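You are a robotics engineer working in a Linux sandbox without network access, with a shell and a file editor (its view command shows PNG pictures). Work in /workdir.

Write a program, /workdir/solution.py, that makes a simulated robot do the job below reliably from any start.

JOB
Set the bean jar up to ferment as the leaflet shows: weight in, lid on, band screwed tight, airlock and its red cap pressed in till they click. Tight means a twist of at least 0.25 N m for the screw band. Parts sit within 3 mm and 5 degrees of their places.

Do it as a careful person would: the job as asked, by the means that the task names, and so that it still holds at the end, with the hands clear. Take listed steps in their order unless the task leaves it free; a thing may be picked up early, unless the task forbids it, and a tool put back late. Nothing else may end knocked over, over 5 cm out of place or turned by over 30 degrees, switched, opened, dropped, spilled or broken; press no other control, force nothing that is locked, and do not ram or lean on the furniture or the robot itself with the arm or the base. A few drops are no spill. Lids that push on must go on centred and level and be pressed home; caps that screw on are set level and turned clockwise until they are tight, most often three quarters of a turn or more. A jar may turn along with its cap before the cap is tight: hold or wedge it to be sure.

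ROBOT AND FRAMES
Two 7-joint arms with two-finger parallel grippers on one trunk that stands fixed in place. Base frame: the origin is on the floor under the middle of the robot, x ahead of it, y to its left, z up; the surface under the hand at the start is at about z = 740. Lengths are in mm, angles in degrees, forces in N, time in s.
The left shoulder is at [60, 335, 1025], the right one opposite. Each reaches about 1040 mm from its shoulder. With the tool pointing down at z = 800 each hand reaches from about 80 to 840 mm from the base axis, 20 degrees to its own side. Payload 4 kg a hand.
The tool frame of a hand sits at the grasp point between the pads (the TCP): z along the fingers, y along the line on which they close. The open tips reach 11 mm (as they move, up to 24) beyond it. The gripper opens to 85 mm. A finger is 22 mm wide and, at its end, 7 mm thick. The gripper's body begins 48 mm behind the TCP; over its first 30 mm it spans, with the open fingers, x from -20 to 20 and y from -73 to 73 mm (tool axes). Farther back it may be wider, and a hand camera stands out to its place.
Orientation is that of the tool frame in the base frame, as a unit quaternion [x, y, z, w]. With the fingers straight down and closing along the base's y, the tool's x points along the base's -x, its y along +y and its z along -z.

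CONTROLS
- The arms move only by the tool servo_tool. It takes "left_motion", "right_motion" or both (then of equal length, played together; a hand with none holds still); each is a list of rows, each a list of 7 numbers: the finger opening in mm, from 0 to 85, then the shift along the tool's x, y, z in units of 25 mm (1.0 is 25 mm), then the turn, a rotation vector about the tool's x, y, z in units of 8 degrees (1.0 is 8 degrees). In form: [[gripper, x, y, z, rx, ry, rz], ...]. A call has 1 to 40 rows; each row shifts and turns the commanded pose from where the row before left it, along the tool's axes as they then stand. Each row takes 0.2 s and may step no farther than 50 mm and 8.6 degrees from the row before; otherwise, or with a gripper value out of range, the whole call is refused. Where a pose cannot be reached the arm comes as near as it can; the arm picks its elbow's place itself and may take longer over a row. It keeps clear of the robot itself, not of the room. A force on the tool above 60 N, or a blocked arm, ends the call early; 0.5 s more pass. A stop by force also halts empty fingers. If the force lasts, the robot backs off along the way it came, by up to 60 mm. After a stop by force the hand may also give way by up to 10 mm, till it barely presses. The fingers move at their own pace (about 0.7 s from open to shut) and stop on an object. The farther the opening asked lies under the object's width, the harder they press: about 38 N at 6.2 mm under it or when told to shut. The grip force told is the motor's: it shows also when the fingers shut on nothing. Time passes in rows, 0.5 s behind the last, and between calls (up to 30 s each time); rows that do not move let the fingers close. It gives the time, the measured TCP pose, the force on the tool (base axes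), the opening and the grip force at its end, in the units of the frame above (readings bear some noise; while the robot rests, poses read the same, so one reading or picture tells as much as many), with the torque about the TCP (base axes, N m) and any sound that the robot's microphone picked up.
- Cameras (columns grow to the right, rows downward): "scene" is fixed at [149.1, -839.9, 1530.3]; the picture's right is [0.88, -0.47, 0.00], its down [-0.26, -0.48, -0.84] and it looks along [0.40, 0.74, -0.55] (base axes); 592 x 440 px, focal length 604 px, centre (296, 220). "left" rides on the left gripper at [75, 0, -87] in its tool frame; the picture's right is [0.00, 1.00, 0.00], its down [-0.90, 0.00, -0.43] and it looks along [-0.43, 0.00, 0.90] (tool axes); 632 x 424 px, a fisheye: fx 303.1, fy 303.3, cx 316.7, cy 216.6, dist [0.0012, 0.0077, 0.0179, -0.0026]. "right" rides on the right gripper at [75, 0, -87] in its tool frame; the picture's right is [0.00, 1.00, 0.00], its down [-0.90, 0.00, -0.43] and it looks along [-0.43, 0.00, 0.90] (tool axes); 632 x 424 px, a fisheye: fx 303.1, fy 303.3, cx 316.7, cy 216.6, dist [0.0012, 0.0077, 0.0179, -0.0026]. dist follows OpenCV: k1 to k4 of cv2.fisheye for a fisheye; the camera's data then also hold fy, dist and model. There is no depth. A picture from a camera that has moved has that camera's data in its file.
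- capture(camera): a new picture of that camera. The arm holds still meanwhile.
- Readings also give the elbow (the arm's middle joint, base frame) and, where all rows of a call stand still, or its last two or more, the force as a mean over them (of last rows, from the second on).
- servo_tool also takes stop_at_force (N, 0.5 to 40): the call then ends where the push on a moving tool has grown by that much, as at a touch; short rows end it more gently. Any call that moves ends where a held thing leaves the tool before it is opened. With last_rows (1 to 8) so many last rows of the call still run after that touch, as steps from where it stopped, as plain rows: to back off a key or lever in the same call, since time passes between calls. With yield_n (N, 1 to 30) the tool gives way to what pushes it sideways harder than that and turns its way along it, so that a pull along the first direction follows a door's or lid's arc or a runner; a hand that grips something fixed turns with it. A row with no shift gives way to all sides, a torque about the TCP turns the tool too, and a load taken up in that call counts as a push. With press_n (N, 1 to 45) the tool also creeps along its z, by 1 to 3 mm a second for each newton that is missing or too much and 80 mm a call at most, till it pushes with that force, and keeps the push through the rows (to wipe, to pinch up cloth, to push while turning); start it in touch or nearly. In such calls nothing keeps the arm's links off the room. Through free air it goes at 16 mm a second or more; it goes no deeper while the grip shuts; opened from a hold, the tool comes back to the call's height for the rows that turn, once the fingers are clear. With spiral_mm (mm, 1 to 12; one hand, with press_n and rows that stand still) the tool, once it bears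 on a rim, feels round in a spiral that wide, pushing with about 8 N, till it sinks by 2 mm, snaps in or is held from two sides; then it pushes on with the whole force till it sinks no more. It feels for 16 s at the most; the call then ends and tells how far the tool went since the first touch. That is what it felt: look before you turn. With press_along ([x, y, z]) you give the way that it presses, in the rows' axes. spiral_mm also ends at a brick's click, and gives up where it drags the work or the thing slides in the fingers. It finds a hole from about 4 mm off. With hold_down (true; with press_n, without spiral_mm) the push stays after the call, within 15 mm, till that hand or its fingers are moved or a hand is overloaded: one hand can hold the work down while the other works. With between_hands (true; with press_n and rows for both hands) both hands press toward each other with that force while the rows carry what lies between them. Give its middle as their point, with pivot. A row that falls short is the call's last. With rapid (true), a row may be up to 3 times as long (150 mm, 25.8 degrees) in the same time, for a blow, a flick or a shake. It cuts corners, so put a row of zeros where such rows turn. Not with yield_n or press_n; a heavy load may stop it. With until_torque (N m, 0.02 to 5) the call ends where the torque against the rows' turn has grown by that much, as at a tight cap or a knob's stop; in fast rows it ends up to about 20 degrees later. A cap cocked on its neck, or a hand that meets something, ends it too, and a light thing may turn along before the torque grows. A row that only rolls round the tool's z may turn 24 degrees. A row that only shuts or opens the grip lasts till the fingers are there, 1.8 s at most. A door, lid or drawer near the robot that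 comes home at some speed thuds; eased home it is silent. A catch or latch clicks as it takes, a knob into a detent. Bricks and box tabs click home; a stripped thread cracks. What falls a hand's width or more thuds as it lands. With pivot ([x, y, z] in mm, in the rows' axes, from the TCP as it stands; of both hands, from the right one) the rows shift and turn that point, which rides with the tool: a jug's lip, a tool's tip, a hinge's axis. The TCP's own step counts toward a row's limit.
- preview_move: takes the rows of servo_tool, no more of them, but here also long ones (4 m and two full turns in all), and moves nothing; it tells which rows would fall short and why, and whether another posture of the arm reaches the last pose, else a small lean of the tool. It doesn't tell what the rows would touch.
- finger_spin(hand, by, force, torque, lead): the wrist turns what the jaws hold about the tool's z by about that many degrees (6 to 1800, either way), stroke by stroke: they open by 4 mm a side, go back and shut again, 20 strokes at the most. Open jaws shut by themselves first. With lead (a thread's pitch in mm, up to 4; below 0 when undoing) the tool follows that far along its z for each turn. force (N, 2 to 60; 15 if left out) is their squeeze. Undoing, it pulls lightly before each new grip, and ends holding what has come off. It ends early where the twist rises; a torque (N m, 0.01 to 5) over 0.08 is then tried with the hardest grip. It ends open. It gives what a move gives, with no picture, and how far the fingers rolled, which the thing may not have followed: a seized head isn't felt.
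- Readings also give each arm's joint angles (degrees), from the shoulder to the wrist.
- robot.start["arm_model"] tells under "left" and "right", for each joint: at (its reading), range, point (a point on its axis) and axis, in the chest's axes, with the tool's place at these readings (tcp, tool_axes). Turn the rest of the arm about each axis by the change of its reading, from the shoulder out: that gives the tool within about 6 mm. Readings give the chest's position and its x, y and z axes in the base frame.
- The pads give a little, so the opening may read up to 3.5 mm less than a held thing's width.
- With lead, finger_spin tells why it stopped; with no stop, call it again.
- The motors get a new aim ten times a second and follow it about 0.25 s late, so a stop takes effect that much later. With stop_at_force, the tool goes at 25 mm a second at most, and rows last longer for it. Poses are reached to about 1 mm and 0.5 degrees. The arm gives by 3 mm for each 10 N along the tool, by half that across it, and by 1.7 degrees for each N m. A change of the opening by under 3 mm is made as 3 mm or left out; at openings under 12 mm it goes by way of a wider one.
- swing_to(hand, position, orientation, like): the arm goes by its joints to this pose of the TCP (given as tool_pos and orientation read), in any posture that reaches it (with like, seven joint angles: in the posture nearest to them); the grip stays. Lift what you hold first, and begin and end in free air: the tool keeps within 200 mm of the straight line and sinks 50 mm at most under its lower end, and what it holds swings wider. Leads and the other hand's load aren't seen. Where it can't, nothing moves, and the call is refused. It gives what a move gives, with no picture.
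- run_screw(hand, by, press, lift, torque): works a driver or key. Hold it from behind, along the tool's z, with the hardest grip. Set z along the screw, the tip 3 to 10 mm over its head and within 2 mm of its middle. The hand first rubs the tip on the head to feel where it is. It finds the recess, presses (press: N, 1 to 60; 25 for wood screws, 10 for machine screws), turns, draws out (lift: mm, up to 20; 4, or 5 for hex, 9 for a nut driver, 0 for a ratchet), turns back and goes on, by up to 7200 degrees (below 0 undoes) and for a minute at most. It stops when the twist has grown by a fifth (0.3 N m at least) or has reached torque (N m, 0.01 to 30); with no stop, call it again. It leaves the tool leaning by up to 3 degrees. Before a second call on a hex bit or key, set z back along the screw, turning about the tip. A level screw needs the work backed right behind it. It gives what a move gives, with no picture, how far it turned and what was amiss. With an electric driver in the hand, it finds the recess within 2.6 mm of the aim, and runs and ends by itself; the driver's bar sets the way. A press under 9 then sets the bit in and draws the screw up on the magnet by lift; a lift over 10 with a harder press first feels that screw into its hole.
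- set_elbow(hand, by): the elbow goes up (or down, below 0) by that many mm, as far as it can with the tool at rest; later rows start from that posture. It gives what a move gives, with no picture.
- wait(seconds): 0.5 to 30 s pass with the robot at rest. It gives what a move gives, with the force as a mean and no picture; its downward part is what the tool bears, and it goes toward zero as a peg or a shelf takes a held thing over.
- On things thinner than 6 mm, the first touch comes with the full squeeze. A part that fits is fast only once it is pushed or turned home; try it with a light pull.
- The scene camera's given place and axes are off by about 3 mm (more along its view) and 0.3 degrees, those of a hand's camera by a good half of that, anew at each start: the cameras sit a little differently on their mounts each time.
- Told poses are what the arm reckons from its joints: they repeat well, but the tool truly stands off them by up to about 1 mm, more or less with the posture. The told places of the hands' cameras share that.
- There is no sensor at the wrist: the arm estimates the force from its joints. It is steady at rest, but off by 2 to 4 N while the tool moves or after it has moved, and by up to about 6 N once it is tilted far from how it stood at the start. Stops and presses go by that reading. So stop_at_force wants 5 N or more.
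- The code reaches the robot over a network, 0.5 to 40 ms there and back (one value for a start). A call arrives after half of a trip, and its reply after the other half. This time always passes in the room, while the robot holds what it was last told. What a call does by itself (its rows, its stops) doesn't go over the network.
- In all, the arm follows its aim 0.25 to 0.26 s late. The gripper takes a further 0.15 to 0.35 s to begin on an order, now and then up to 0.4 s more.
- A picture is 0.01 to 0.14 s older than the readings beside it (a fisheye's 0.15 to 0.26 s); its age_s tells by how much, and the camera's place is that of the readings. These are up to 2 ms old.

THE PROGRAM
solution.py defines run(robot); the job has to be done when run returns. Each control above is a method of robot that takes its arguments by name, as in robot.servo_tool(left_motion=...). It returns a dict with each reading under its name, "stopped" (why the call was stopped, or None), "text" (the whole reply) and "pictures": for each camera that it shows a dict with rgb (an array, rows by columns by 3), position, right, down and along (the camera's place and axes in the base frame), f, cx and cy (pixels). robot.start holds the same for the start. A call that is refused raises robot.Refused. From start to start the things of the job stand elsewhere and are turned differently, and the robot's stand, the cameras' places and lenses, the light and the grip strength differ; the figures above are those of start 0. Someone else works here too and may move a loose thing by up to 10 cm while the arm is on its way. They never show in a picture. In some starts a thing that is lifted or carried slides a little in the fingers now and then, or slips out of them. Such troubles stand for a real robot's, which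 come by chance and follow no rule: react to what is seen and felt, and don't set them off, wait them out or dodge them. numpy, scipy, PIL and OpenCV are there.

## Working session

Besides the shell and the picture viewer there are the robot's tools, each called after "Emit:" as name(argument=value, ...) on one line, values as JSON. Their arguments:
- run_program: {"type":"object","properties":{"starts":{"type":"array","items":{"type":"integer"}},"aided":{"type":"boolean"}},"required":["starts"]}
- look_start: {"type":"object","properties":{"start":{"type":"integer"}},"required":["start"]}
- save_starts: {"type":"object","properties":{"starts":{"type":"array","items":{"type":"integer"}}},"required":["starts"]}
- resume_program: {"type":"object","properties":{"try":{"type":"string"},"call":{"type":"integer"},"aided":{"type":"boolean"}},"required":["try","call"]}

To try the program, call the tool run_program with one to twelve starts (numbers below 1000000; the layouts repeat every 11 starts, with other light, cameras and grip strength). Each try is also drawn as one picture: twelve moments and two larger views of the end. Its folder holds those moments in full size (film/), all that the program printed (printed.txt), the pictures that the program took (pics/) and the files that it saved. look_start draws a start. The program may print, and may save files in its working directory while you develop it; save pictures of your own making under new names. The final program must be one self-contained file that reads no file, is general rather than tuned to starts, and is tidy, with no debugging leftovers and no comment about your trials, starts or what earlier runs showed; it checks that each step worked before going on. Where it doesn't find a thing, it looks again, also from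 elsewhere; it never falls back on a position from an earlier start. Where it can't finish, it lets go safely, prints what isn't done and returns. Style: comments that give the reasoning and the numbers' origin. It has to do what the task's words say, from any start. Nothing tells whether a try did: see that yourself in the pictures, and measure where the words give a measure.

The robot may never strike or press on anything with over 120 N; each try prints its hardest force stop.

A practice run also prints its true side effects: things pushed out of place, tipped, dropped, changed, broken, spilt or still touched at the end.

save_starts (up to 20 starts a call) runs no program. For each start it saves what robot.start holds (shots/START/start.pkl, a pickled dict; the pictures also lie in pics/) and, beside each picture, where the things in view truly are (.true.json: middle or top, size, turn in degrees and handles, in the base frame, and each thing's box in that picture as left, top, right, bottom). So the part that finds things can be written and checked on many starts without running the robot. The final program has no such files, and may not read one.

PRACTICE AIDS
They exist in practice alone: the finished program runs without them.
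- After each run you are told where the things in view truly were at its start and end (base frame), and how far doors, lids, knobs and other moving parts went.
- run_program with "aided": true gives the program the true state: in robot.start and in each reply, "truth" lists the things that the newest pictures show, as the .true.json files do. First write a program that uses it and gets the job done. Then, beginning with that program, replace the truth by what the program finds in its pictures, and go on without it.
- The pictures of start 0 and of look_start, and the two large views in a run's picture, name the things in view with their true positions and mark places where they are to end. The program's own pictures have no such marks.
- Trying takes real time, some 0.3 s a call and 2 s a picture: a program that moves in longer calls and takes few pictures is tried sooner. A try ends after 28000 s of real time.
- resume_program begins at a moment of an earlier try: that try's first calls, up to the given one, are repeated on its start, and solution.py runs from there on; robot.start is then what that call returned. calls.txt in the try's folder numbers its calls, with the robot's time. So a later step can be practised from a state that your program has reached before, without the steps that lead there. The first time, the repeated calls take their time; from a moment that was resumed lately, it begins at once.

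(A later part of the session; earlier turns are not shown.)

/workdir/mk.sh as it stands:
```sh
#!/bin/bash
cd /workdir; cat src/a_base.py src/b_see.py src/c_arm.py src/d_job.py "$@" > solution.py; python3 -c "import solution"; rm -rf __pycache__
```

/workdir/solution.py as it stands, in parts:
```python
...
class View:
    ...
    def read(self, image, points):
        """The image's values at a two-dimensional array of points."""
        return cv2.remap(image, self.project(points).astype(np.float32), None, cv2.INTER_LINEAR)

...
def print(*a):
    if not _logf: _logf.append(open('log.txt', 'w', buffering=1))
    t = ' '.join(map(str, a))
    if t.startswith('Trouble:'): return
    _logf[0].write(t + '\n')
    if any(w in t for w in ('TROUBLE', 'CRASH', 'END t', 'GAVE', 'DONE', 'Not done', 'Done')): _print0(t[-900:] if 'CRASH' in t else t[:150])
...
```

Emit:
run_program(starts=[1024,1025,1027,1028], aided=true)

```text
start 1024: the program ran to its end; ended at 1024 s after 656 calls; force stops 0; side effects: ferment airlock on the floor; picture: runs/072_start1024/film.png
truly, at the start (base frame, mm): bean jar middle [657.0, -66.0, 807.0], turned -110.0 degrees; pickle weight middle [725.0, 83.0, 761.0], turned -40.0 degrees; vented lid middle [785.0, 191.0, 759.0], turned 16.0 degrees; screw band middle [577.0, 122.0, 757.0], turned 121.0 degrees; airlock middle [648.0, -342.0, 764.0], turned 165.0 degrees; airlock cap middle [740.0, -255.0, 755.0], turned 86.0 degrees; pale green board middle [689.0, 114.0, 744.0], turned -93.0 degrees
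truly, at the end (base frame, mm): bean jar middle [657.0, -66.0, 807.0], turned -110.0 degrees; pickle weight middle [675.0, 71.0, 761.0], turned -44.0 degrees; vented lid middle [499.0, 280.0, 751.0], turned -64.0 degrees; screw band middle [577.0, 122.0, 757.0], turned 121.0 degrees; airlock cap middle [740.0, -255.0, 755.0], turned 86.0 degrees; notebook middle [931.0, -600.0, 746.0], turned -86.0 degrees; pale green peg board middle [654.0, -258.0, 754.0], turned -102.0 degrees; pale green board middle [689.0, 114.0, 744.0], turned -93.0 degrees; fermenting leaflet middle [949.0, -115.0, 873.0], turned -92.0 degrees
 312.4 #199 TROUBLE put_down<pick_up: the lid slipped out of the fingers
 808.3 #520 TROUBLE close_views<look_closely: the right hand cannot get a close look
 850.1 #552 TROUBLE close_views<look_closely: the right hand cannot get a close look
 850.1 #552 TROUBLE locate<grasp: the airlock is not made out anywhere
 900.8 #578 TROUBLE close_views<look_closely: the right hand cannot get a close look
 925.6 #596 TROUBLE close_views<look_closely: the right hand cannot get a close look
 925.6 #596 TROUBLE locate<grasp: the airlock is not made out anywhere
 978.6 #624 TROUBLE close_views<look_closely: the right hand cannot get a close look
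1020.3 #654 TROUBLE close_views<look_closely: the right hand cannot get a close look
1020.3 #654 TROUBLE locate<grasp: the airlock is not made out anywhere
DONE l[0]31s l[0]30s l[139,139,180,180,139,180,180,139,0]323s l[0]23s l[180,139,0]110s l[0]33s a[90]23s a[90]23s GAVE UP airlock [-1320.0, -837.0, 16.0]
END t 1024 calls 656 pics 166

start 1025: the program ran to its end; ended at 421 s after 279 calls; force stops 0; side effects: ferment lid on the floor; picture: runs/072_start1025/film.png
truly, at the start (base frame, mm): bean jar middle [729.0, -91.0, 807.0], turned -74.0 degrees; pickle weight middle [770.0, 90.0, 761.0], turned -16.0 degrees; vented lid middle [627.0, 19.0, 756.0], turned -161.0 degrees; screw band middle [669.0, 142.0, 757.0], turned 18.0 degrees; airlock middle [743.0, -195.0, 764.0], turned -109.0 degrees; airlock cap middle [708.0, -350.0, 755.0], turned 172.0 degrees; pale green peg board middle [730.0, -272.0, 754.0], turned -94.0 degrees
truly, at the end (base frame, mm): bean jar middle [729.0, -91.0, 807.0], turned -74.0 degrees; pickle weight middle [770.0, 90.0, 761.0], turned -16.0 degrees; screw band middle [669.0, 142.0, 757.0], turned 18.0 degrees; airlock middle [499.0, -259.0, 756.0], turned 99.0 degrees; airlock cap middle [708.0, -350.0, 755.0], turned 172.0 degrees; pale green peg board middle [730.0, -272.0, 754.0], turned -94.0 degrees; pale green board middle [746.0, 110.0, 744.0], turned -90.0 degrees
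 133.7 #85 TROUBLE close_views<look_closely: the left hand cannot get a close look
 150.6 #97 TROUBLE locate<grasp: the lid is not made out anywhere
 222.4 #147 TROUBLE close_views<look_closely: the left hand cannot get a close look
 222.4 #147 TROUBLE locate<grasp: the lid is not made out anywhere
 268.9 #179 TROUBLE close_views<look_closely: the left hand cannot get a close look
 287.5 #191 TROUBLE locate<grasp: the lid is not made out anywhere
DONE l[0]33s GAVE UP lid [1079.0, 896.0, 15.0] a[90]23s a[90]22s a[90]24s
END t 422 calls 279 pics 78

start 1027: the program ran to its end; ended at 683 s after 429 calls; force stops 0; side effects: none; picture: runs/072_start1027/film.png
truly, at the start (base frame, mm): bean jar middle [661.0, -13.0, 807.0], turned -105.0 degrees; pickle weight middle [766.0, 251.0, 761.0], turned 171.0 degrees; vented lid middle [582.0, 176.0, 759.0], turned 99.0 degrees; screw band middle [727.0, 125.0, 757.0], turned 172.0 degrees; airlock middle [711.0, -279.0, 764.0], turned 137.0 degrees; airlock cap middle [794.0, -138.0, 752.0], turned -126.0 degrees; pale green board middle [680.0, 164.0, 744.0], turned -79.0 degrees; pale green peg board middle [676.0, -230.0, 754.0], turned -96.0 degrees
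truly, at the end (base frame, mm): bean jar middle [661.0, -13.0, 807.0], turned -105.0 degrees; vented lid middle [500.0, 259.0, 751.0], turned -47.0 degrees; airlock middle [499.0, -260.0, 756.0], turned -81.0 degrees; airlock cap middle [794.0, -138.0, 752.0], turned -126.0 degrees; pale green peg board middle [676.0, -230.0, 754.0], turned -96.0 degrees; pale green board middle [680.0, 164.0, 744.0], turned -79.0 degrees
DONE l[118,0]71s l[180,139,0]108s l[180,139,0]110s l[0]34s l[0,0]86s l[0]30s a[90]23s a[90]24s a[90]24s
END t 683 calls 429 pics 103

start 1028: the program ran to its end; ended at 455 s after 308 calls; force stops 0; side effects: ferment lid on the floor; picture: runs/072_start1028/film.png
truly, at the start (base frame, mm): bean jar middle [710.0, -114.0, 807.0], turned -80.0 degrees; pickle weight middle [864.0, 28.0, 759.0], turned -165.0 degrees; vented lid middle [710.0, 179.0, 759.0], turned 178.0 degrees; screw band middle [682.0, 24.0, 757.0], turned -164.0 degrees; airlock middle [711.0, -376.0, 764.0], turned 42.0 degrees; airlock cap middle [781.0, -325.0, 755.0], turned 180.0 degrees; pale green board middle [746.0, 110.0, 744.0], turned -90.0 degrees; pale green peg board middle [742.0, -282.0, 754.0], turned -89.0 degrees
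truly, at the end (base frame, mm): bean jar middle [710.0, -114.0, 807.0], turned -80.0 degrees; pickle weight middle [864.0, 28.0, 759.0], turned -165.0 degrees; vented lid middle [1080.0, 941.0, 11.0], turned 32.0 degrees; screw band middle [682.0, 24.0, 757.0], turned -164.0 degrees; airlock middle [500.0, -260.0, 756.0], turned -81.0 degrees; pale green peg board middle [742.0, -282.0, 754.0], turned -89.0 degrees; pale green board middle [746.0, 110.0, 744.0], turned -90.0 degrees
  36.3 #21 TROUBLE grasp<pick_up: the lid is no longer where it was
 125.5 #82 TROUBLE close_views<look_closely: the left hand cannot get a close look
 163.3 #112 TROUBLE locate<grasp: the lid is not made out anywhere
 225.0 #158 TROUBLE close_views<look_closely: the left hand cannot get a close look
 241.1 #170 TROUBLE locate<grasp: the lid is not made out anywhere
 278.4 #196 TROUBLE close_views<look_closely: the left hand cannot get a close look
 307.3 #220 TROUBLE locate<grasp: the lid is not made out anywhere
DONE GAVE UP lid [1080.0, 941.0, 11.0] a[90]24s a[90]24s a[90]26s
END t 455 calls 308 pics 87
```

```bash
cd /workdir && rm -rf src_v9 && cp -r src src_v9 && ./mk.sh && cp solution.py final_v9.py && awk 'length>120' solution.py | wc -l && grep -c -E "development|_S\[|open\(|pickle|truth" solution.py; diff final_v8.py final_v9.py | grep '^>' | cut -c1-125
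```

```text
0
0
>         # Light thrown back by the table warms white to as far as (-0.11, 0.05), but it stays bright.
>         warmed = ramp(blue, 0.02, 0.05) * ramp(blue + red, -0.17, -0.11) * ramp(light, 0.15, 0.35)
>         pale = (np.maximum(ramp(blue, 0.05, 0.11), warmed) * ramp(red, -0.06, -0.12)
>                 * ramp(blue - red, 0.6, 0.45) * ramp(light, -0.4, 0.1))
>     def matches(self, shape, raised=0, any_way=False, taken=()):
>         where it would be and how well it matches there, over all views. Best first.
>         taken holds points on other things; no part is thin enough to lie within 15 mm of them."""
>         allowed = np.zeros(self.ground.shape[:2], np.uint8)
>         allowed[PAD:-PAD, PAD:-PAD] = 1
>         for point in taken:
>             row, column, _ = (point - self.ground[0, 0]) / CELL
>             cv2.circle(allowed, (round(column), round(row)), round(15 / CELL), 0, -1)
>         """Whether the pose leaves the elbow and the last two joints room to move either way,
>         return joints is not None and joints[5] > 15 and all(np.abs(joints[5:]) < self.range[5:, 1] - 13)
> FAINT = 0.38             # a match in a plan above this is worth a fit, if it is where the part was expected
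> LIKELY = 0.55            # above this it is worth a closer look wherever it is
>         # A corner of the leaflet or the airlock's cup may match an overturned lid better than the lid does.
>         alike = [other.cloud(pose) for other, pose in self.places.items()
>                  if other is not shape and other.colour == shape.colour]
>         return plan.matches(shape, any_way=shape in self.disturbed, taken=np.vstack([self.leaflet, *alike]))
>             if best.support < FAINT or norm((best.centre - expected) * FLAT) > 35:
>                 if best.support < LIKELY:
>                     del self.places[shape]
>                 approach = arm.within_reach(position - 55 * rotation[:, 2], rotation)
>                 if not (arm.chain.at_ease(position, rotation) and arm.chain.at_ease(approach, rotation)):
>             # The airlock's stem catches in the grommet's mouth nearly as high as it would land
>             # beside it. But from there 12 N take it 5 mm further, and beside it nothing gives.
>             if shape is AIRLOCK and self.press(arm, 15, 4) > 3:
>                 return
>         """Pushes down until it clicks, the force is reached or the tool has sunk by depth, and gives
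>         how far it sank. The arm is a spring of about 2 N a mm, so 2 mm steps raise the push gently."""
>         return sunk
>             if shape is BAND:
>                 # The grommet, seen from above, gives the jar's axis better than any look from the side.
>                 self.sight_jar(views, self.jar)
>             self.check_seat(arm, BAND, fastened=False)
```

Emit:
run_program(starts=[158,159,160,161,162,163,164,165,166,167,168,169])

```text
start 158: the program ran to its end; ended at 1282 s after 800 calls; force stops 0; side effects: ferment airlock on the floor; picture: runs/073_start158/film.png
truly, at the start (base frame, mm): bean jar middle [661.0, -13.0, 807.0], turned -105.0 degrees; pickle weight middle [766.0, 251.0, 761.0], turned 171.0 degrees; vented lid middle [582.0, 176.0, 759.0], turned 99.0 degrees; screw band middle [727.0, 125.0, 757.0], turned 172.0 degrees; airlock middle [710.0, -279.0, 764.0], turned 137.0 degrees; airlock cap middle [793.0, -138.0, 752.0], turned -126.0 degrees
truly, at the end (base frame, mm): bean jar middle [661.0, -13.0, 807.0], turned -104.0 degrees; pickle weight middle [661.0, -13.0, 855.0], turned 162.0 degrees; vented lid middle [661.0, -14.0, 880.0], turned 89.0 degrees; screw band middle [661.0, -13.0, 871.0], turned -15.0 degrees; airlock middle [434.0, -530.0, 16.0], turned 39.0 degrees; airlock cap middle [793.0, -138.0, 752.0], turned -126.0 degrees; pale green peg board middle [676.0, -231.0, 754.0], turned -96.0 degrees; pale green board middle [680.0, 164.0, 744.0], turned -79.0 degrees
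Trouble: the airlock slipped out of the fingers.
Trouble: the airlock is not made out anywhere.
Trouble: the airlock is not made out anywhere.
Trouble: the airlock is not made out anywhere.
Trouble: the airlock is not made out anywhere.
Trouble: the airlock is not made out anywhere.
Trouble: the airlock is not made out anywhere.
Trouble: the airlock is not made out anywhere.
Not done: press the airlock in, press the red cap on.

start 159: the program ran to its end; ended at 574 s after 377 calls; force stops 0; side effects: none; picture: runs/073_start159/film.png
truly, at the start (base frame, mm): bean jar middle [710.0, -114.0, 807.0], turned -80.0 degrees; pickle weight middle [864.0, 28.0, 759.0], turned -165.0 degrees; vented lid middle [710.0, 179.0, 759.0], turned 178.0 degrees; screw band middle [682.0, 24.0, 757.0], turned -164.0 degrees; airlock middle [711.0, -376.0, 764.0], turned 42.0 degrees; airlock cap middle [782.0, -325.0, 755.0], turned 180.0 degrees
truly, at the end (base frame, mm): bean jar middle [710.0, -112.0, 807.0], turned -83.0 degrees; pickle weight middle [711.0, -112.0, 855.0], turned -99.0 degrees; vented lid middle [710.0, -112.0, 880.0], turned 163.0 degrees; screw band middle [710.0, -112.0, 871.0], turned 20.0 degrees; airlock middle [711.0, -112.0, 920.0], turned -106.0 degrees; airlock cap middle [711.0, -112.0, 964.0], turned 177.0 degrees; pale green peg board middle [742.0, -281.0, 754.0], turned -89.0 degrees; pale green board middle [746.0, 110.0, 744.0], turned -90.0 degrees
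Done: the jar is set up to ferment.

start 160: the program ran to its end; ended at 536 s after 354 calls; force stops 0; side effects: none; picture: runs/073_start160/film.png
truly, at the start (base frame, mm): bean jar middle [660.0, -59.0, 807.0], turned -81.0 degrees; pickle weight middle [616.0, 89.0, 761.0], turned -116.0 degrees; vented lid middle [758.0, 255.0, 759.0], turned 121.0 degrees; screw band middle [604.0, 188.0, 757.0], turned -15.0 degrees; airlock middle [647.0, -342.0, 764.0], turned 5.0 degrees; airlock cap middle [607.0, -228.0, 755.0], turned 136.0 degrees; pale green board middle [689.0, 172.0, 744.0], turned -93.0 degrees; pale green peg board middle [696.0, -240.0, 754.0], turned -90.0 degrees
truly, at the end (base frame, mm): bean jar middle [660.0, -58.0, 807.0], turned -81.0 degrees; pickle weight middle [661.0, -58.0, 855.0], turned -122.0 degrees; vented lid middle [660.0, -57.0, 880.0], turned 106.0 degrees; screw band middle [660.0, -58.0, 871.0], turned 159.0 degrees; airlock middle [660.0, -57.0, 921.0], turned -99.0 degrees; airlock cap middle [660.0, -57.0, 964.0], turned 146.0 degrees; pale green peg board middle [696.0, -240.0, 754.0], turned -90.0 degrees; pale green board middle [689.0, 172.0, 744.0], turned -93.0 degrees
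Done: the jar is set up to ferment.

start 161: the program ran to its end; ended at 574 s after 370 calls; force stops 0; side effects: none; picture: runs/073_start161/film.png
truly, at the start (base frame, mm): bean jar middle [711.0, 39.0, 807.0], turned -110.0 degrees; pickle weight middle [845.0, 106.0, 758.0], turned -99.0 degrees; vented lid middle [707.0, 261.0, 759.0], turned 72.0 degrees; screw band middle [655.0, 170.0, 757.0], turned -171.0 degrees; airlock middle [706.0, -254.0, 764.0], turned 56.0 degrees; airlock cap middle [625.0, -151.0, 753.0], turned -80.0 degrees
truly, at the end (base frame, mm): bean jar middle [711.0, 40.0, 807.0], turned -109.0 degrees; pickle weight middle [711.0, 40.0, 855.0], turned -177.0 degrees; vented lid middle [711.0, 40.0, 880.0], turned 59.0 degrees; screw band middle [711.0, 40.0, 871.0], turned 4.0 degrees; airlock middle [711.0, 40.0, 920.0], turned -110.0 degrees; airlock cap middle [711.0, 40.0, 964.0], turned -81.0 degrees; pale green board middle [727.0, 203.0, 744.0], turned -86.0 degrees; pale green peg board middle [746.0, -190.0, 754.0], turned -90.0 degrees
Done: the jar is set up to ferment.

start 162: the program ran to its end; ended at 585 s after 395 calls; force stops 0; side effects: none; picture: runs/073_start162/film.png
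truly, at the start (base frame, mm): bean jar middle [677.0, -80.0, 807.0], turned -83.0 degrees; pickle weight middle [707.0, 84.0, 761.0], turned 102.0 degrees; vented lid middle [785.0, 209.0, 759.0], turned 65.0 degrees; screw band middle [583.0, 75.0, 755.0], turned -46.0 degrees; airlock middle [651.0, -363.0, 764.0], turned -16.0 degrees; airlock cap middle [713.0, -303.0, 755.0], turned -138.0 degrees; pale green board middle [698.0, 146.0, 744.0], turned -91.0 degrees; pale green peg board middle [689.0, -265.0, 754.0], turned -96.0 degrees
truly, at the end (base frame, mm): bean jar middle [677.0, -79.0, 807.0], turned -83.0 degrees; pickle weight middle [678.0, -80.0, 855.0], turned 102.0 degrees; vented lid middle [677.0, -78.0, 880.0], turned 31.0 degrees; screw band middle [677.0, -79.0, 871.0], turned 109.0 degrees; airlock middle [677.0, -78.0, 920.0], turned -99.0 degrees; airlock cap middle [677.0, -78.0, 964.0], turned -146.0 degrees; pale green peg board middle [689.0, -265.0, 754.0], turned -96.0 degrees; pale green board middle [698.0, 146.0, 744.0], turned -91.0 degrees
Trouble: the red cap slipped out of the fingers.
Trouble: the red cap slipped out of the fingers.
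Trouble: the left arm was stopped: stopped in row 1 (right hand): the held thing left the tool; the commanded pose is now the measured one.
Done: the jar is set up to ferment.

start 163: the program ran to its end; ended at 508 s after 334 calls; force stops 0; side effects: none; picture: runs/073_start163/film.png
truly, at the start (base frame, mm): bean jar middle [690.0, -15.0, 807.0], turned -83.0 degrees; pickle weight middle [704.0, 149.0, 761.0], turned -20.0 degrees; vented lid middle [732.0, 269.0, 759.0], turned 105.0 degrees; screw band middle [604.0, 129.0, 757.0], turned -35.0 degrees; airlock middle [575.0, -249.0, 764.0], turned 36.0 degrees; airlock cap middle [662.0, -168.0, 755.0], turned -97.0 degrees; pale green board middle [664.0, 195.0, 744.0], turned -78.0 degrees; pale green peg board middle [681.0, -252.0, 754.0], turned -97.0 degrees
truly, at the end (base frame, mm): bean jar middle [691.0, -13.0, 807.0], turned -83.0 degrees; pickle weight middle [691.0, -14.0, 855.0], turned -26.0 degrees; vented lid middle [690.0, -13.0, 880.0], turned 91.0 degrees; screw band middle [691.0, -13.0, 871.0], turned 139.0 degrees; airlock middle [690.0, -13.0, 920.0], turned -121.0 degrees; airlock cap middle [690.0, -13.0, 964.0], turned -117.0 degrees; pale green board middle [664.0, 195.0, 744.0], turned -78.0 degrees; pale green peg board middle [681.0, -252.0, 754.0], turned -97.0 degrees
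Done: the jar is set up to ferment.

start 164: the program ran to its end; ended at 537 s after 350 calls; force stops 0; side effects: none; picture: runs/073_start164/film.png
truly, at the start (base frame, mm): bean jar middle [723.0, -169.0, 807.0], turned -66.0 degrees; pickle weight middle [623.0, 40.0, 758.0], turned 5.0 degrees; vented lid middle [740.0, 145.0, 759.0], turned -100.0 degrees; screw band middle [765.0, -12.0, 757.0], turned -171.0 degrees; airlock middle [716.0, -359.0, 764.0], turned 43.0 degrees; airlock cap middle [695.0, -267.0, 755.0], turned -155.0 degrees
truly, at the end (base frame, mm): bean jar middle [724.0, -170.0, 807.0], turned -67.0 degrees; pickle weight middle [724.0, -170.0, 855.0], turned -26.0 degrees; vented lid middle [724.0, -170.0, 880.0], turned -100.0 degrees; screw band middle [724.0, -170.0, 871.0], turned 16.0 degrees; airlock middle [724.0, -170.0, 920.0], turned -111.0 degrees; airlock cap middle [724.0, -170.0, 964.0], turned -167.0 degrees; pale green peg board middle [743.0, -339.0, 754.0], turned -89.0 degrees
Done: the jar is set up to ferment.

start 165: the program ran to its end; ended at 505 s after 324 calls; force stops 0; side effects: none; picture: runs/073_start165/film.png
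truly, at the start (base frame, mm): bean jar middle [660.0, -24.0, 807.0], turned -70.0 degrees; pickle weight middle [619.0, 216.0, 761.0], turned -174.0 degrees; vented lid middle [674.0, 282.0, 759.0], turned 83.0 degrees; screw band middle [584.0, 119.0, 755.0], turned -170.0 degrees; airlock middle [653.0, -143.0, 764.0], turned -107.0 degrees; airlock cap middle [732.0, -229.0, 755.0], turned -171.0 degrees
truly, at the end (base frame, mm): bean jar middle [661.0, -24.0, 807.0], turned -70.0 degrees; pickle weight middle [661.0, -24.0, 855.0], turned 175.0 degrees; vented lid middle [661.0, -24.0, 880.0], turned 62.0 degrees; screw band middle [661.0, -24.0, 871.0], turned -35.0 degrees; airlock middle [661.0, -24.0, 921.0], turned -112.0 degrees; airlock cap middle [661.0, -23.0, 964.0], turned 148.0 degrees; pale green peg board middle [685.0, -196.0, 754.0], turned -95.0 degrees; pale green board middle [698.0, 182.0, 744.0], turned -99.0 degrees
Done: the jar is set up to ferment.

start 166: the program ran to its end; ended at 617 s after 415 calls; force stops 0; side effects: none; picture: runs/073_start166/film.png
truly, at the start (base frame, mm): bean jar middle [657.0, -66.0, 807.0], turned -110.0 degrees; pickle weight middle [725.0, 83.0, 761.0], turned -40.0 degrees; vented lid middle [785.0, 191.0, 759.0], turned 16.0 degrees; screw band middle [577.0, 122.0, 757.0], turned 121.0 degrees; airlock middle [648.0, -342.0, 764.0], turned 165.0 degrees; airlock cap middle [740.0, -255.0, 755.0], turned 86.0 degrees; pale green peg board middle [654.0, -258.0, 754.0], turned -102.0 degrees
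truly, at the end (base frame, mm): bean jar middle [657.0, -62.0, 807.0], turned -113.0 degrees; pickle weight middle [658.0, -63.0, 855.0], turned -40.0 degrees; vented lid middle [658.0, -63.0, 880.0], turned 7.0 degrees; screw band middle [657.0, -62.0, 871.0], turned -84.0 degrees; airlock middle [658.0, -63.0, 920.0], turned -8.0 degrees; airlock cap middle [658.0, -63.0, 964.0], turned 78.0 degrees; pale green peg board middle [654.0, -258.0, 754.0], turned -102.0 degrees; pale green board middle [689.0, 114.0, 744.0], turned -93.0 degrees
Trouble: the airlock slipped out of the fingers.
Trouble: the airlock slipped out of the fingers.
Done: the jar is set up to ferment.

start 167: the program ran to its end; ended at 545 s after 351 calls; force stops 0; side effects: none; picture: runs/073_start167/film.png
truly, at the start (base frame, mm): bean jar middle [729.0, -91.0, 807.0], turned -74.0 degrees; pickle weight middle [770.0, 90.0, 761.0], turned -16.0 degrees; vented lid middle [627.0, 19.0, 756.0], turned -161.0 degrees; screw band middle [669.0, 142.0, 757.0], turned 18.0 degrees; airlock middle [743.0, -195.0, 764.0], turned -109.0 degrees; airlock cap middle [708.0, -350.0, 755.0], turned 172.0 degrees; pale green board middle [746.0, 110.0, 744.0], turned -90.0 degrees
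truly, at the end (base frame, mm): bean jar middle [729.0, -89.0, 807.0], turned -73.0 degrees; pickle weight middle [729.0, -89.0, 855.0], turned -15.0 degrees; vented lid middle [729.0, -89.0, 880.0], turned 161.0 degrees; screw band middle [729.0, -89.0, 871.0], turned -165.0 degrees; airlock middle [729.0, -89.0, 920.0], turned -109.0 degrees; airlock cap middle [729.0, -89.0, 964.0], turned 172.0 degrees; pale green peg board middle [730.0, -272.0, 754.0], turned -94.0 degrees; pale green board middle [746.0, 110.0, 744.0], turned -90.0 degrees
Done: the jar is set up to ferment.

start 168: the program ran to its end; ended at 524 s after 339 calls; force stops 0; side effects: none; picture: runs/073_start168/film.png
truly, at the start (base frame, mm): bean jar middle [675.0, -84.0, 807.0], turned -100.0 degrees; pickle weight middle [702.0, 57.0, 761.0], turned -118.0 degrees; vented lid middle [761.0, 174.0, 759.0], turned -16.0 degrees; screw band middle [581.0, 15.0, 755.0], turned -164.0 degrees; airlock middle [677.0, -331.0, 764.0], turned 150.0 degrees; airlock cap middle [600.0, -197.0, 755.0], turned 26.0 degrees; pale green board middle [697.0, 91.0, 744.0], turned -92.0 degrees; pale green peg board middle [647.0, -281.0, 754.0], turned -97.0 degrees
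truly, at the end (base frame, mm): bean jar middle [676.0, -83.0, 807.0], turned -101.0 degrees; pickle weight middle [676.0, -83.0, 855.0], turned -119.0 degrees; vented lid middle [676.0, -83.0, 880.0], turned -17.0 degrees; screw band middle [676.0, -83.0, 871.0], turned 12.0 degrees; airlock middle [676.0, -82.0, 920.0], turned -111.0 degrees; airlock cap middle [676.0, -82.0, 964.0], turned 14.0 degrees; pale green peg board middle [647.0, -281.0, 754.0], turned -97.0 degrees; pale green board middle [697.0, 91.0, 744.0], turned -92.0 degrees
Done: the jar is set up to ferment.

start 169: the program ran to its end; ended at 589 s after 401 calls; force stops 0; side effects: none; picture: runs/073_start169/film.png
truly, at the start (base frame, mm): bean jar middle [661.0, -13.0, 807.0], turned -105.0 degrees; pickle weight middle [766.0, 251.0, 761.0], turned 171.0 degrees; vented lid middle [582.0, 176.0, 759.0], turned 99.0 degrees; screw band middle [727.0, 125.0, 757.0], turned 172.0 degrees; airlock middle [711.0, -279.0, 764.0], turned 137.0 degrees; airlock cap middle [794.0, -138.0, 752.0], turned -126.0 degrees; pale green board middle [680.0, 164.0, 744.0], turned -79.0 degrees
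truly, at the end (base frame, mm): bean jar middle [661.0, -14.0, 807.0], turned -101.0 degrees; pickle weight middle [661.0, -15.0, 855.0], turned 165.0 degrees; vented lid middle [661.0, -14.0, 880.0], turned -167.0 degrees; screw band middle [661.0, -14.0, 871.0], turned -12.0 degrees; airlock middle [661.0, -14.0, 920.0], turned -117.0 degrees; airlock cap middle [661.0, -14.0, 964.0], turned -179.0 degrees; pale green peg board middle [676.0, -230.0, 754.0], turned -96.0 degrees; pale green board middle [680.0, 164.0, 744.0], turned -79.0 degrees
Trouble: the lid slipped out of the fingers.
Trouble: the red cap slipped out of the fingers.
Done: the jar is set up to ferment.
```

```bash
cd /workdir && cmp solution.py final_v9.py && echo same && wc -l solution.py && python3 -c "import ast;ast.parse(open('solution.py').read());print('parses')" && ls runs | tail -15
```

```text
same
1740 solution.py
parses
072_start1025
072_start1027
072_start1028
073_start158
073_start159
073_start160
073_start161
073_start162
073_start163
073_start164
073_start165
073_start166
073_start167
073_start168
073_start169
```

View /workdir/runs/073_start169/film.png

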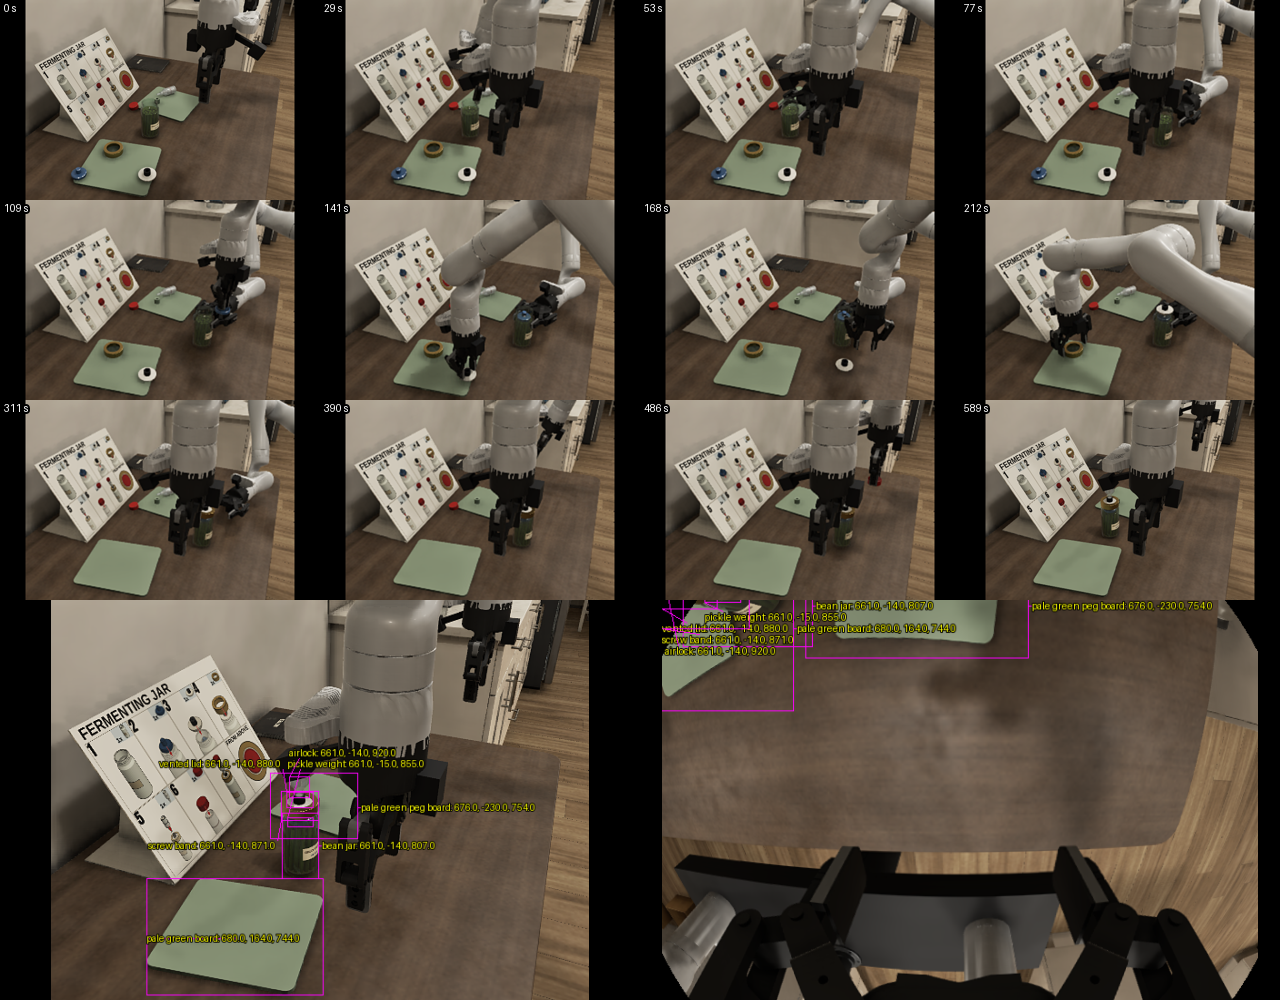

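View /workdir/runs/073_start158/film.png

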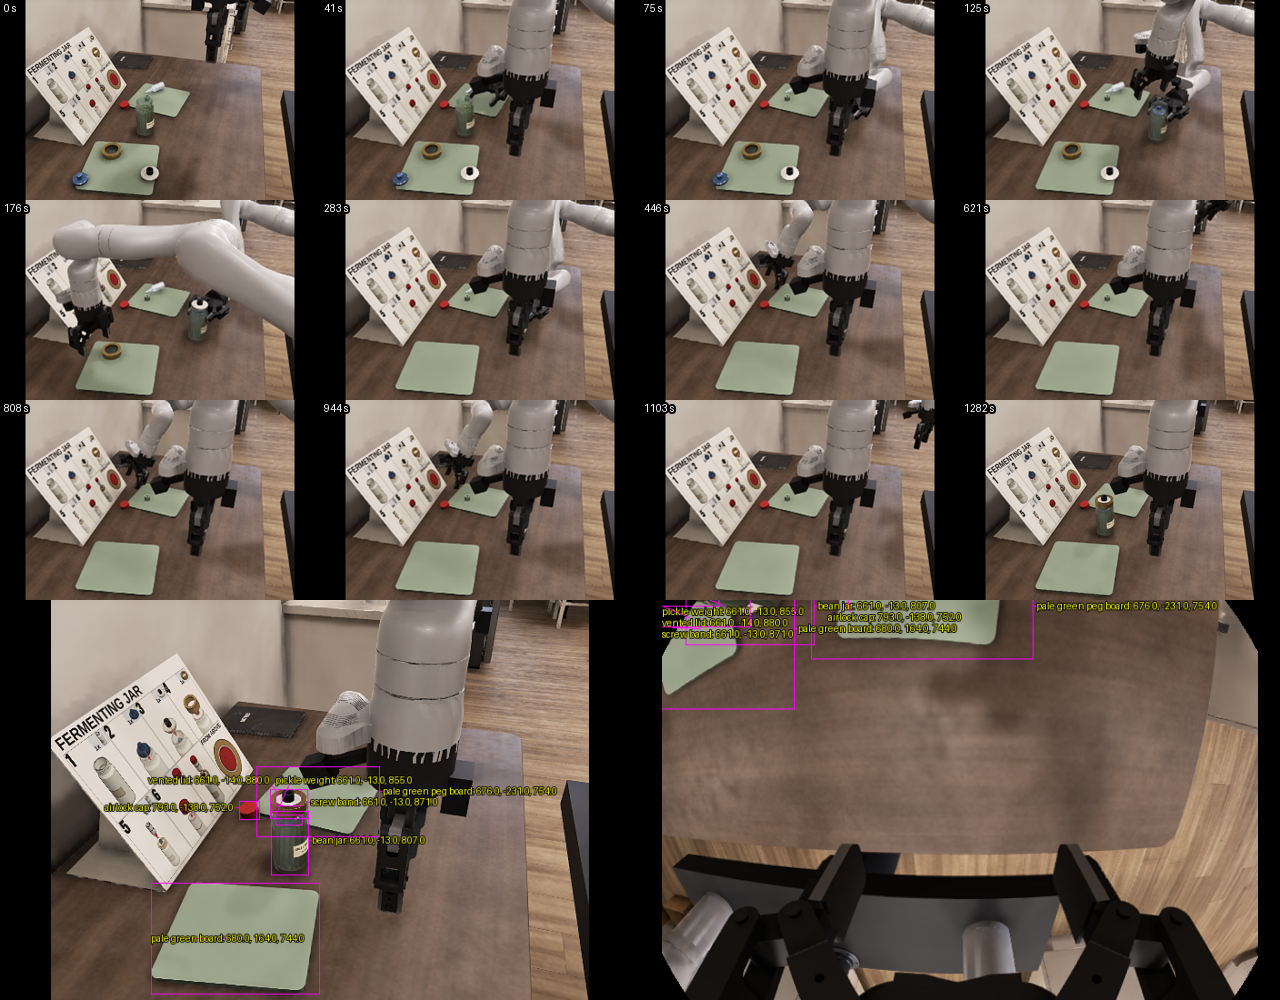

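```bash
cd /workdir && ls runs/073_start169 runs/073_start169/film | head -50; echo; cat runs/073_start169/printed.txt | tail -20; echo; tail -5 runs/073_start169/calls.txt; ls runs/073_start169/pics | tail -12
```

```text
runs/073_start169:
calls.txt
film
film.png
pics
printed.txt
solution.py

runs/073_start169/film:
00_0s.png
01_29s.png
02_53s.png
03_77s.png
04_109s.png
05_141s.png
06_168s.png
07_212s.png
08_311s.png
09_390s.png
10_486s.png
11_589s.png

Trouble: the lid slipped out of the fingers.
Trouble: the red cap slipped out of the fingers.
Done: the jar is set up to ferment.

397 583.4 s servo_tool
398 584.4 s wait
399 584.4 s capture
400 585.5 s servo_tool
401 588.6 s servo_tool
415_right.json
415_right.png
418_right.json
418_right.png
421_right.json
421_right.png
428_right.json
428_right.png
438_right.json
438_right.png
441_right.json
441_right.png
```

```bash
cd /workdir && for s in 158 159 160 161 162 163 164 165 166 167 168 169; do echo "== $s"; tail -4 runs/073_start$s/printed.txt | cut -c1-220; done
```

```text
== 158
Trouble: the airlock is not made out anywhere.
Trouble: the airlock is not made out anywhere.
Trouble: the airlock is not made out anywhere.
Not done: press the airlock in, press the red cap on.
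== 159
Done: the jar is set up to ferment.
== 160
Done: the jar is set up to ferment.
== 161
Done: the jar is set up to ferment.
== 162
Trouble: the red cap slipped out of the fingers.
Trouble: the red cap slipped out of the fingers.
Trouble: the left arm was stopped: stopped in row 1 (right hand): the held thing left the tool; the commanded pose is now the measured one.
Done: the jar is set up to ferment.
== 163
Done: the jar is set up to ferment.
== 164
Done: the jar is set up to ferment.
== 165
Done: the jar is set up to ferment.
== 166
Trouble: the airlock slipped out of the fingers.
Trouble: the airlock slipped out of the fingers.
Done: the jar is set up to ferment.
== 167
Done: the jar is set up to ferment.
== 168
Done: the jar is set up to ferment.
== 169
Trouble: the lid slipped out of the fingers.
Trouble: the red cap slipped out of the fingers.
Done: the jar is set up to ferment.
```

```bash
cd /workdir && python3 - <<'E'
from PIL import Image
import glob
ims=[]
for s in range(158,170):
    fs=sorted(glob.glob(f'runs/073_start{s}/pics/*.png'))
    im=Image.open(fs[-1]).convert('RGB').resize((421,283))
    ims.append(im)
W=Image.new('RGB',(421*3,283*4))
for i,im in enumerate(ims): W.paste(im,((i%3)*421,(i//3)*283))
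W.save('/tmp/last073.png')
E
grep -n "def run" -A70 solution.py | tail -90
```

```text
1721:def run(robot):
1722-    job = Job(robot)
1723-    steps = [("look over the table", job.survey),
1724-             ("take hold of the jar", job.hold_jar),
1725-             ("put the weight in", lambda: job.stack(WEIGHT)),
1726-             ("put the lid on", lambda: job.stack(LID)),
1727-             ("screw the band on tight", job.tighten),
1728-             ("clear the way for the airlock", job.leave_jar),
1729-             ("press the airlock in", lambda: job.click_in(AIRLOCK)),
1730-             ("press the red cap on", lambda: job.click_in(CAP))]
1731-    undone = []
1732-    for name, step in steps:
1733-        if undone or not job.manage(step):
1734-            undone.append(name)
1735-    # Done or not, nothing stays in the hands and the jar goes back to where it stood.
1736-    ending = [("get the hands clear", job.recover), ("lay the held part down", job.free_hands),
1737-              ("let go of the jar", job.leave_jar)] if undone else []
1738-    ending += [("put the jar back", job.return_jar), ("draw the hands back", job.leave_jar)]
1739-    undone += [name for name, step in ending if not job.manage(step, 4)]
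1740-    print("Not done: " + ", ".join(undone) + "." if undone else "Done: the jar is set up to ferment.")
```

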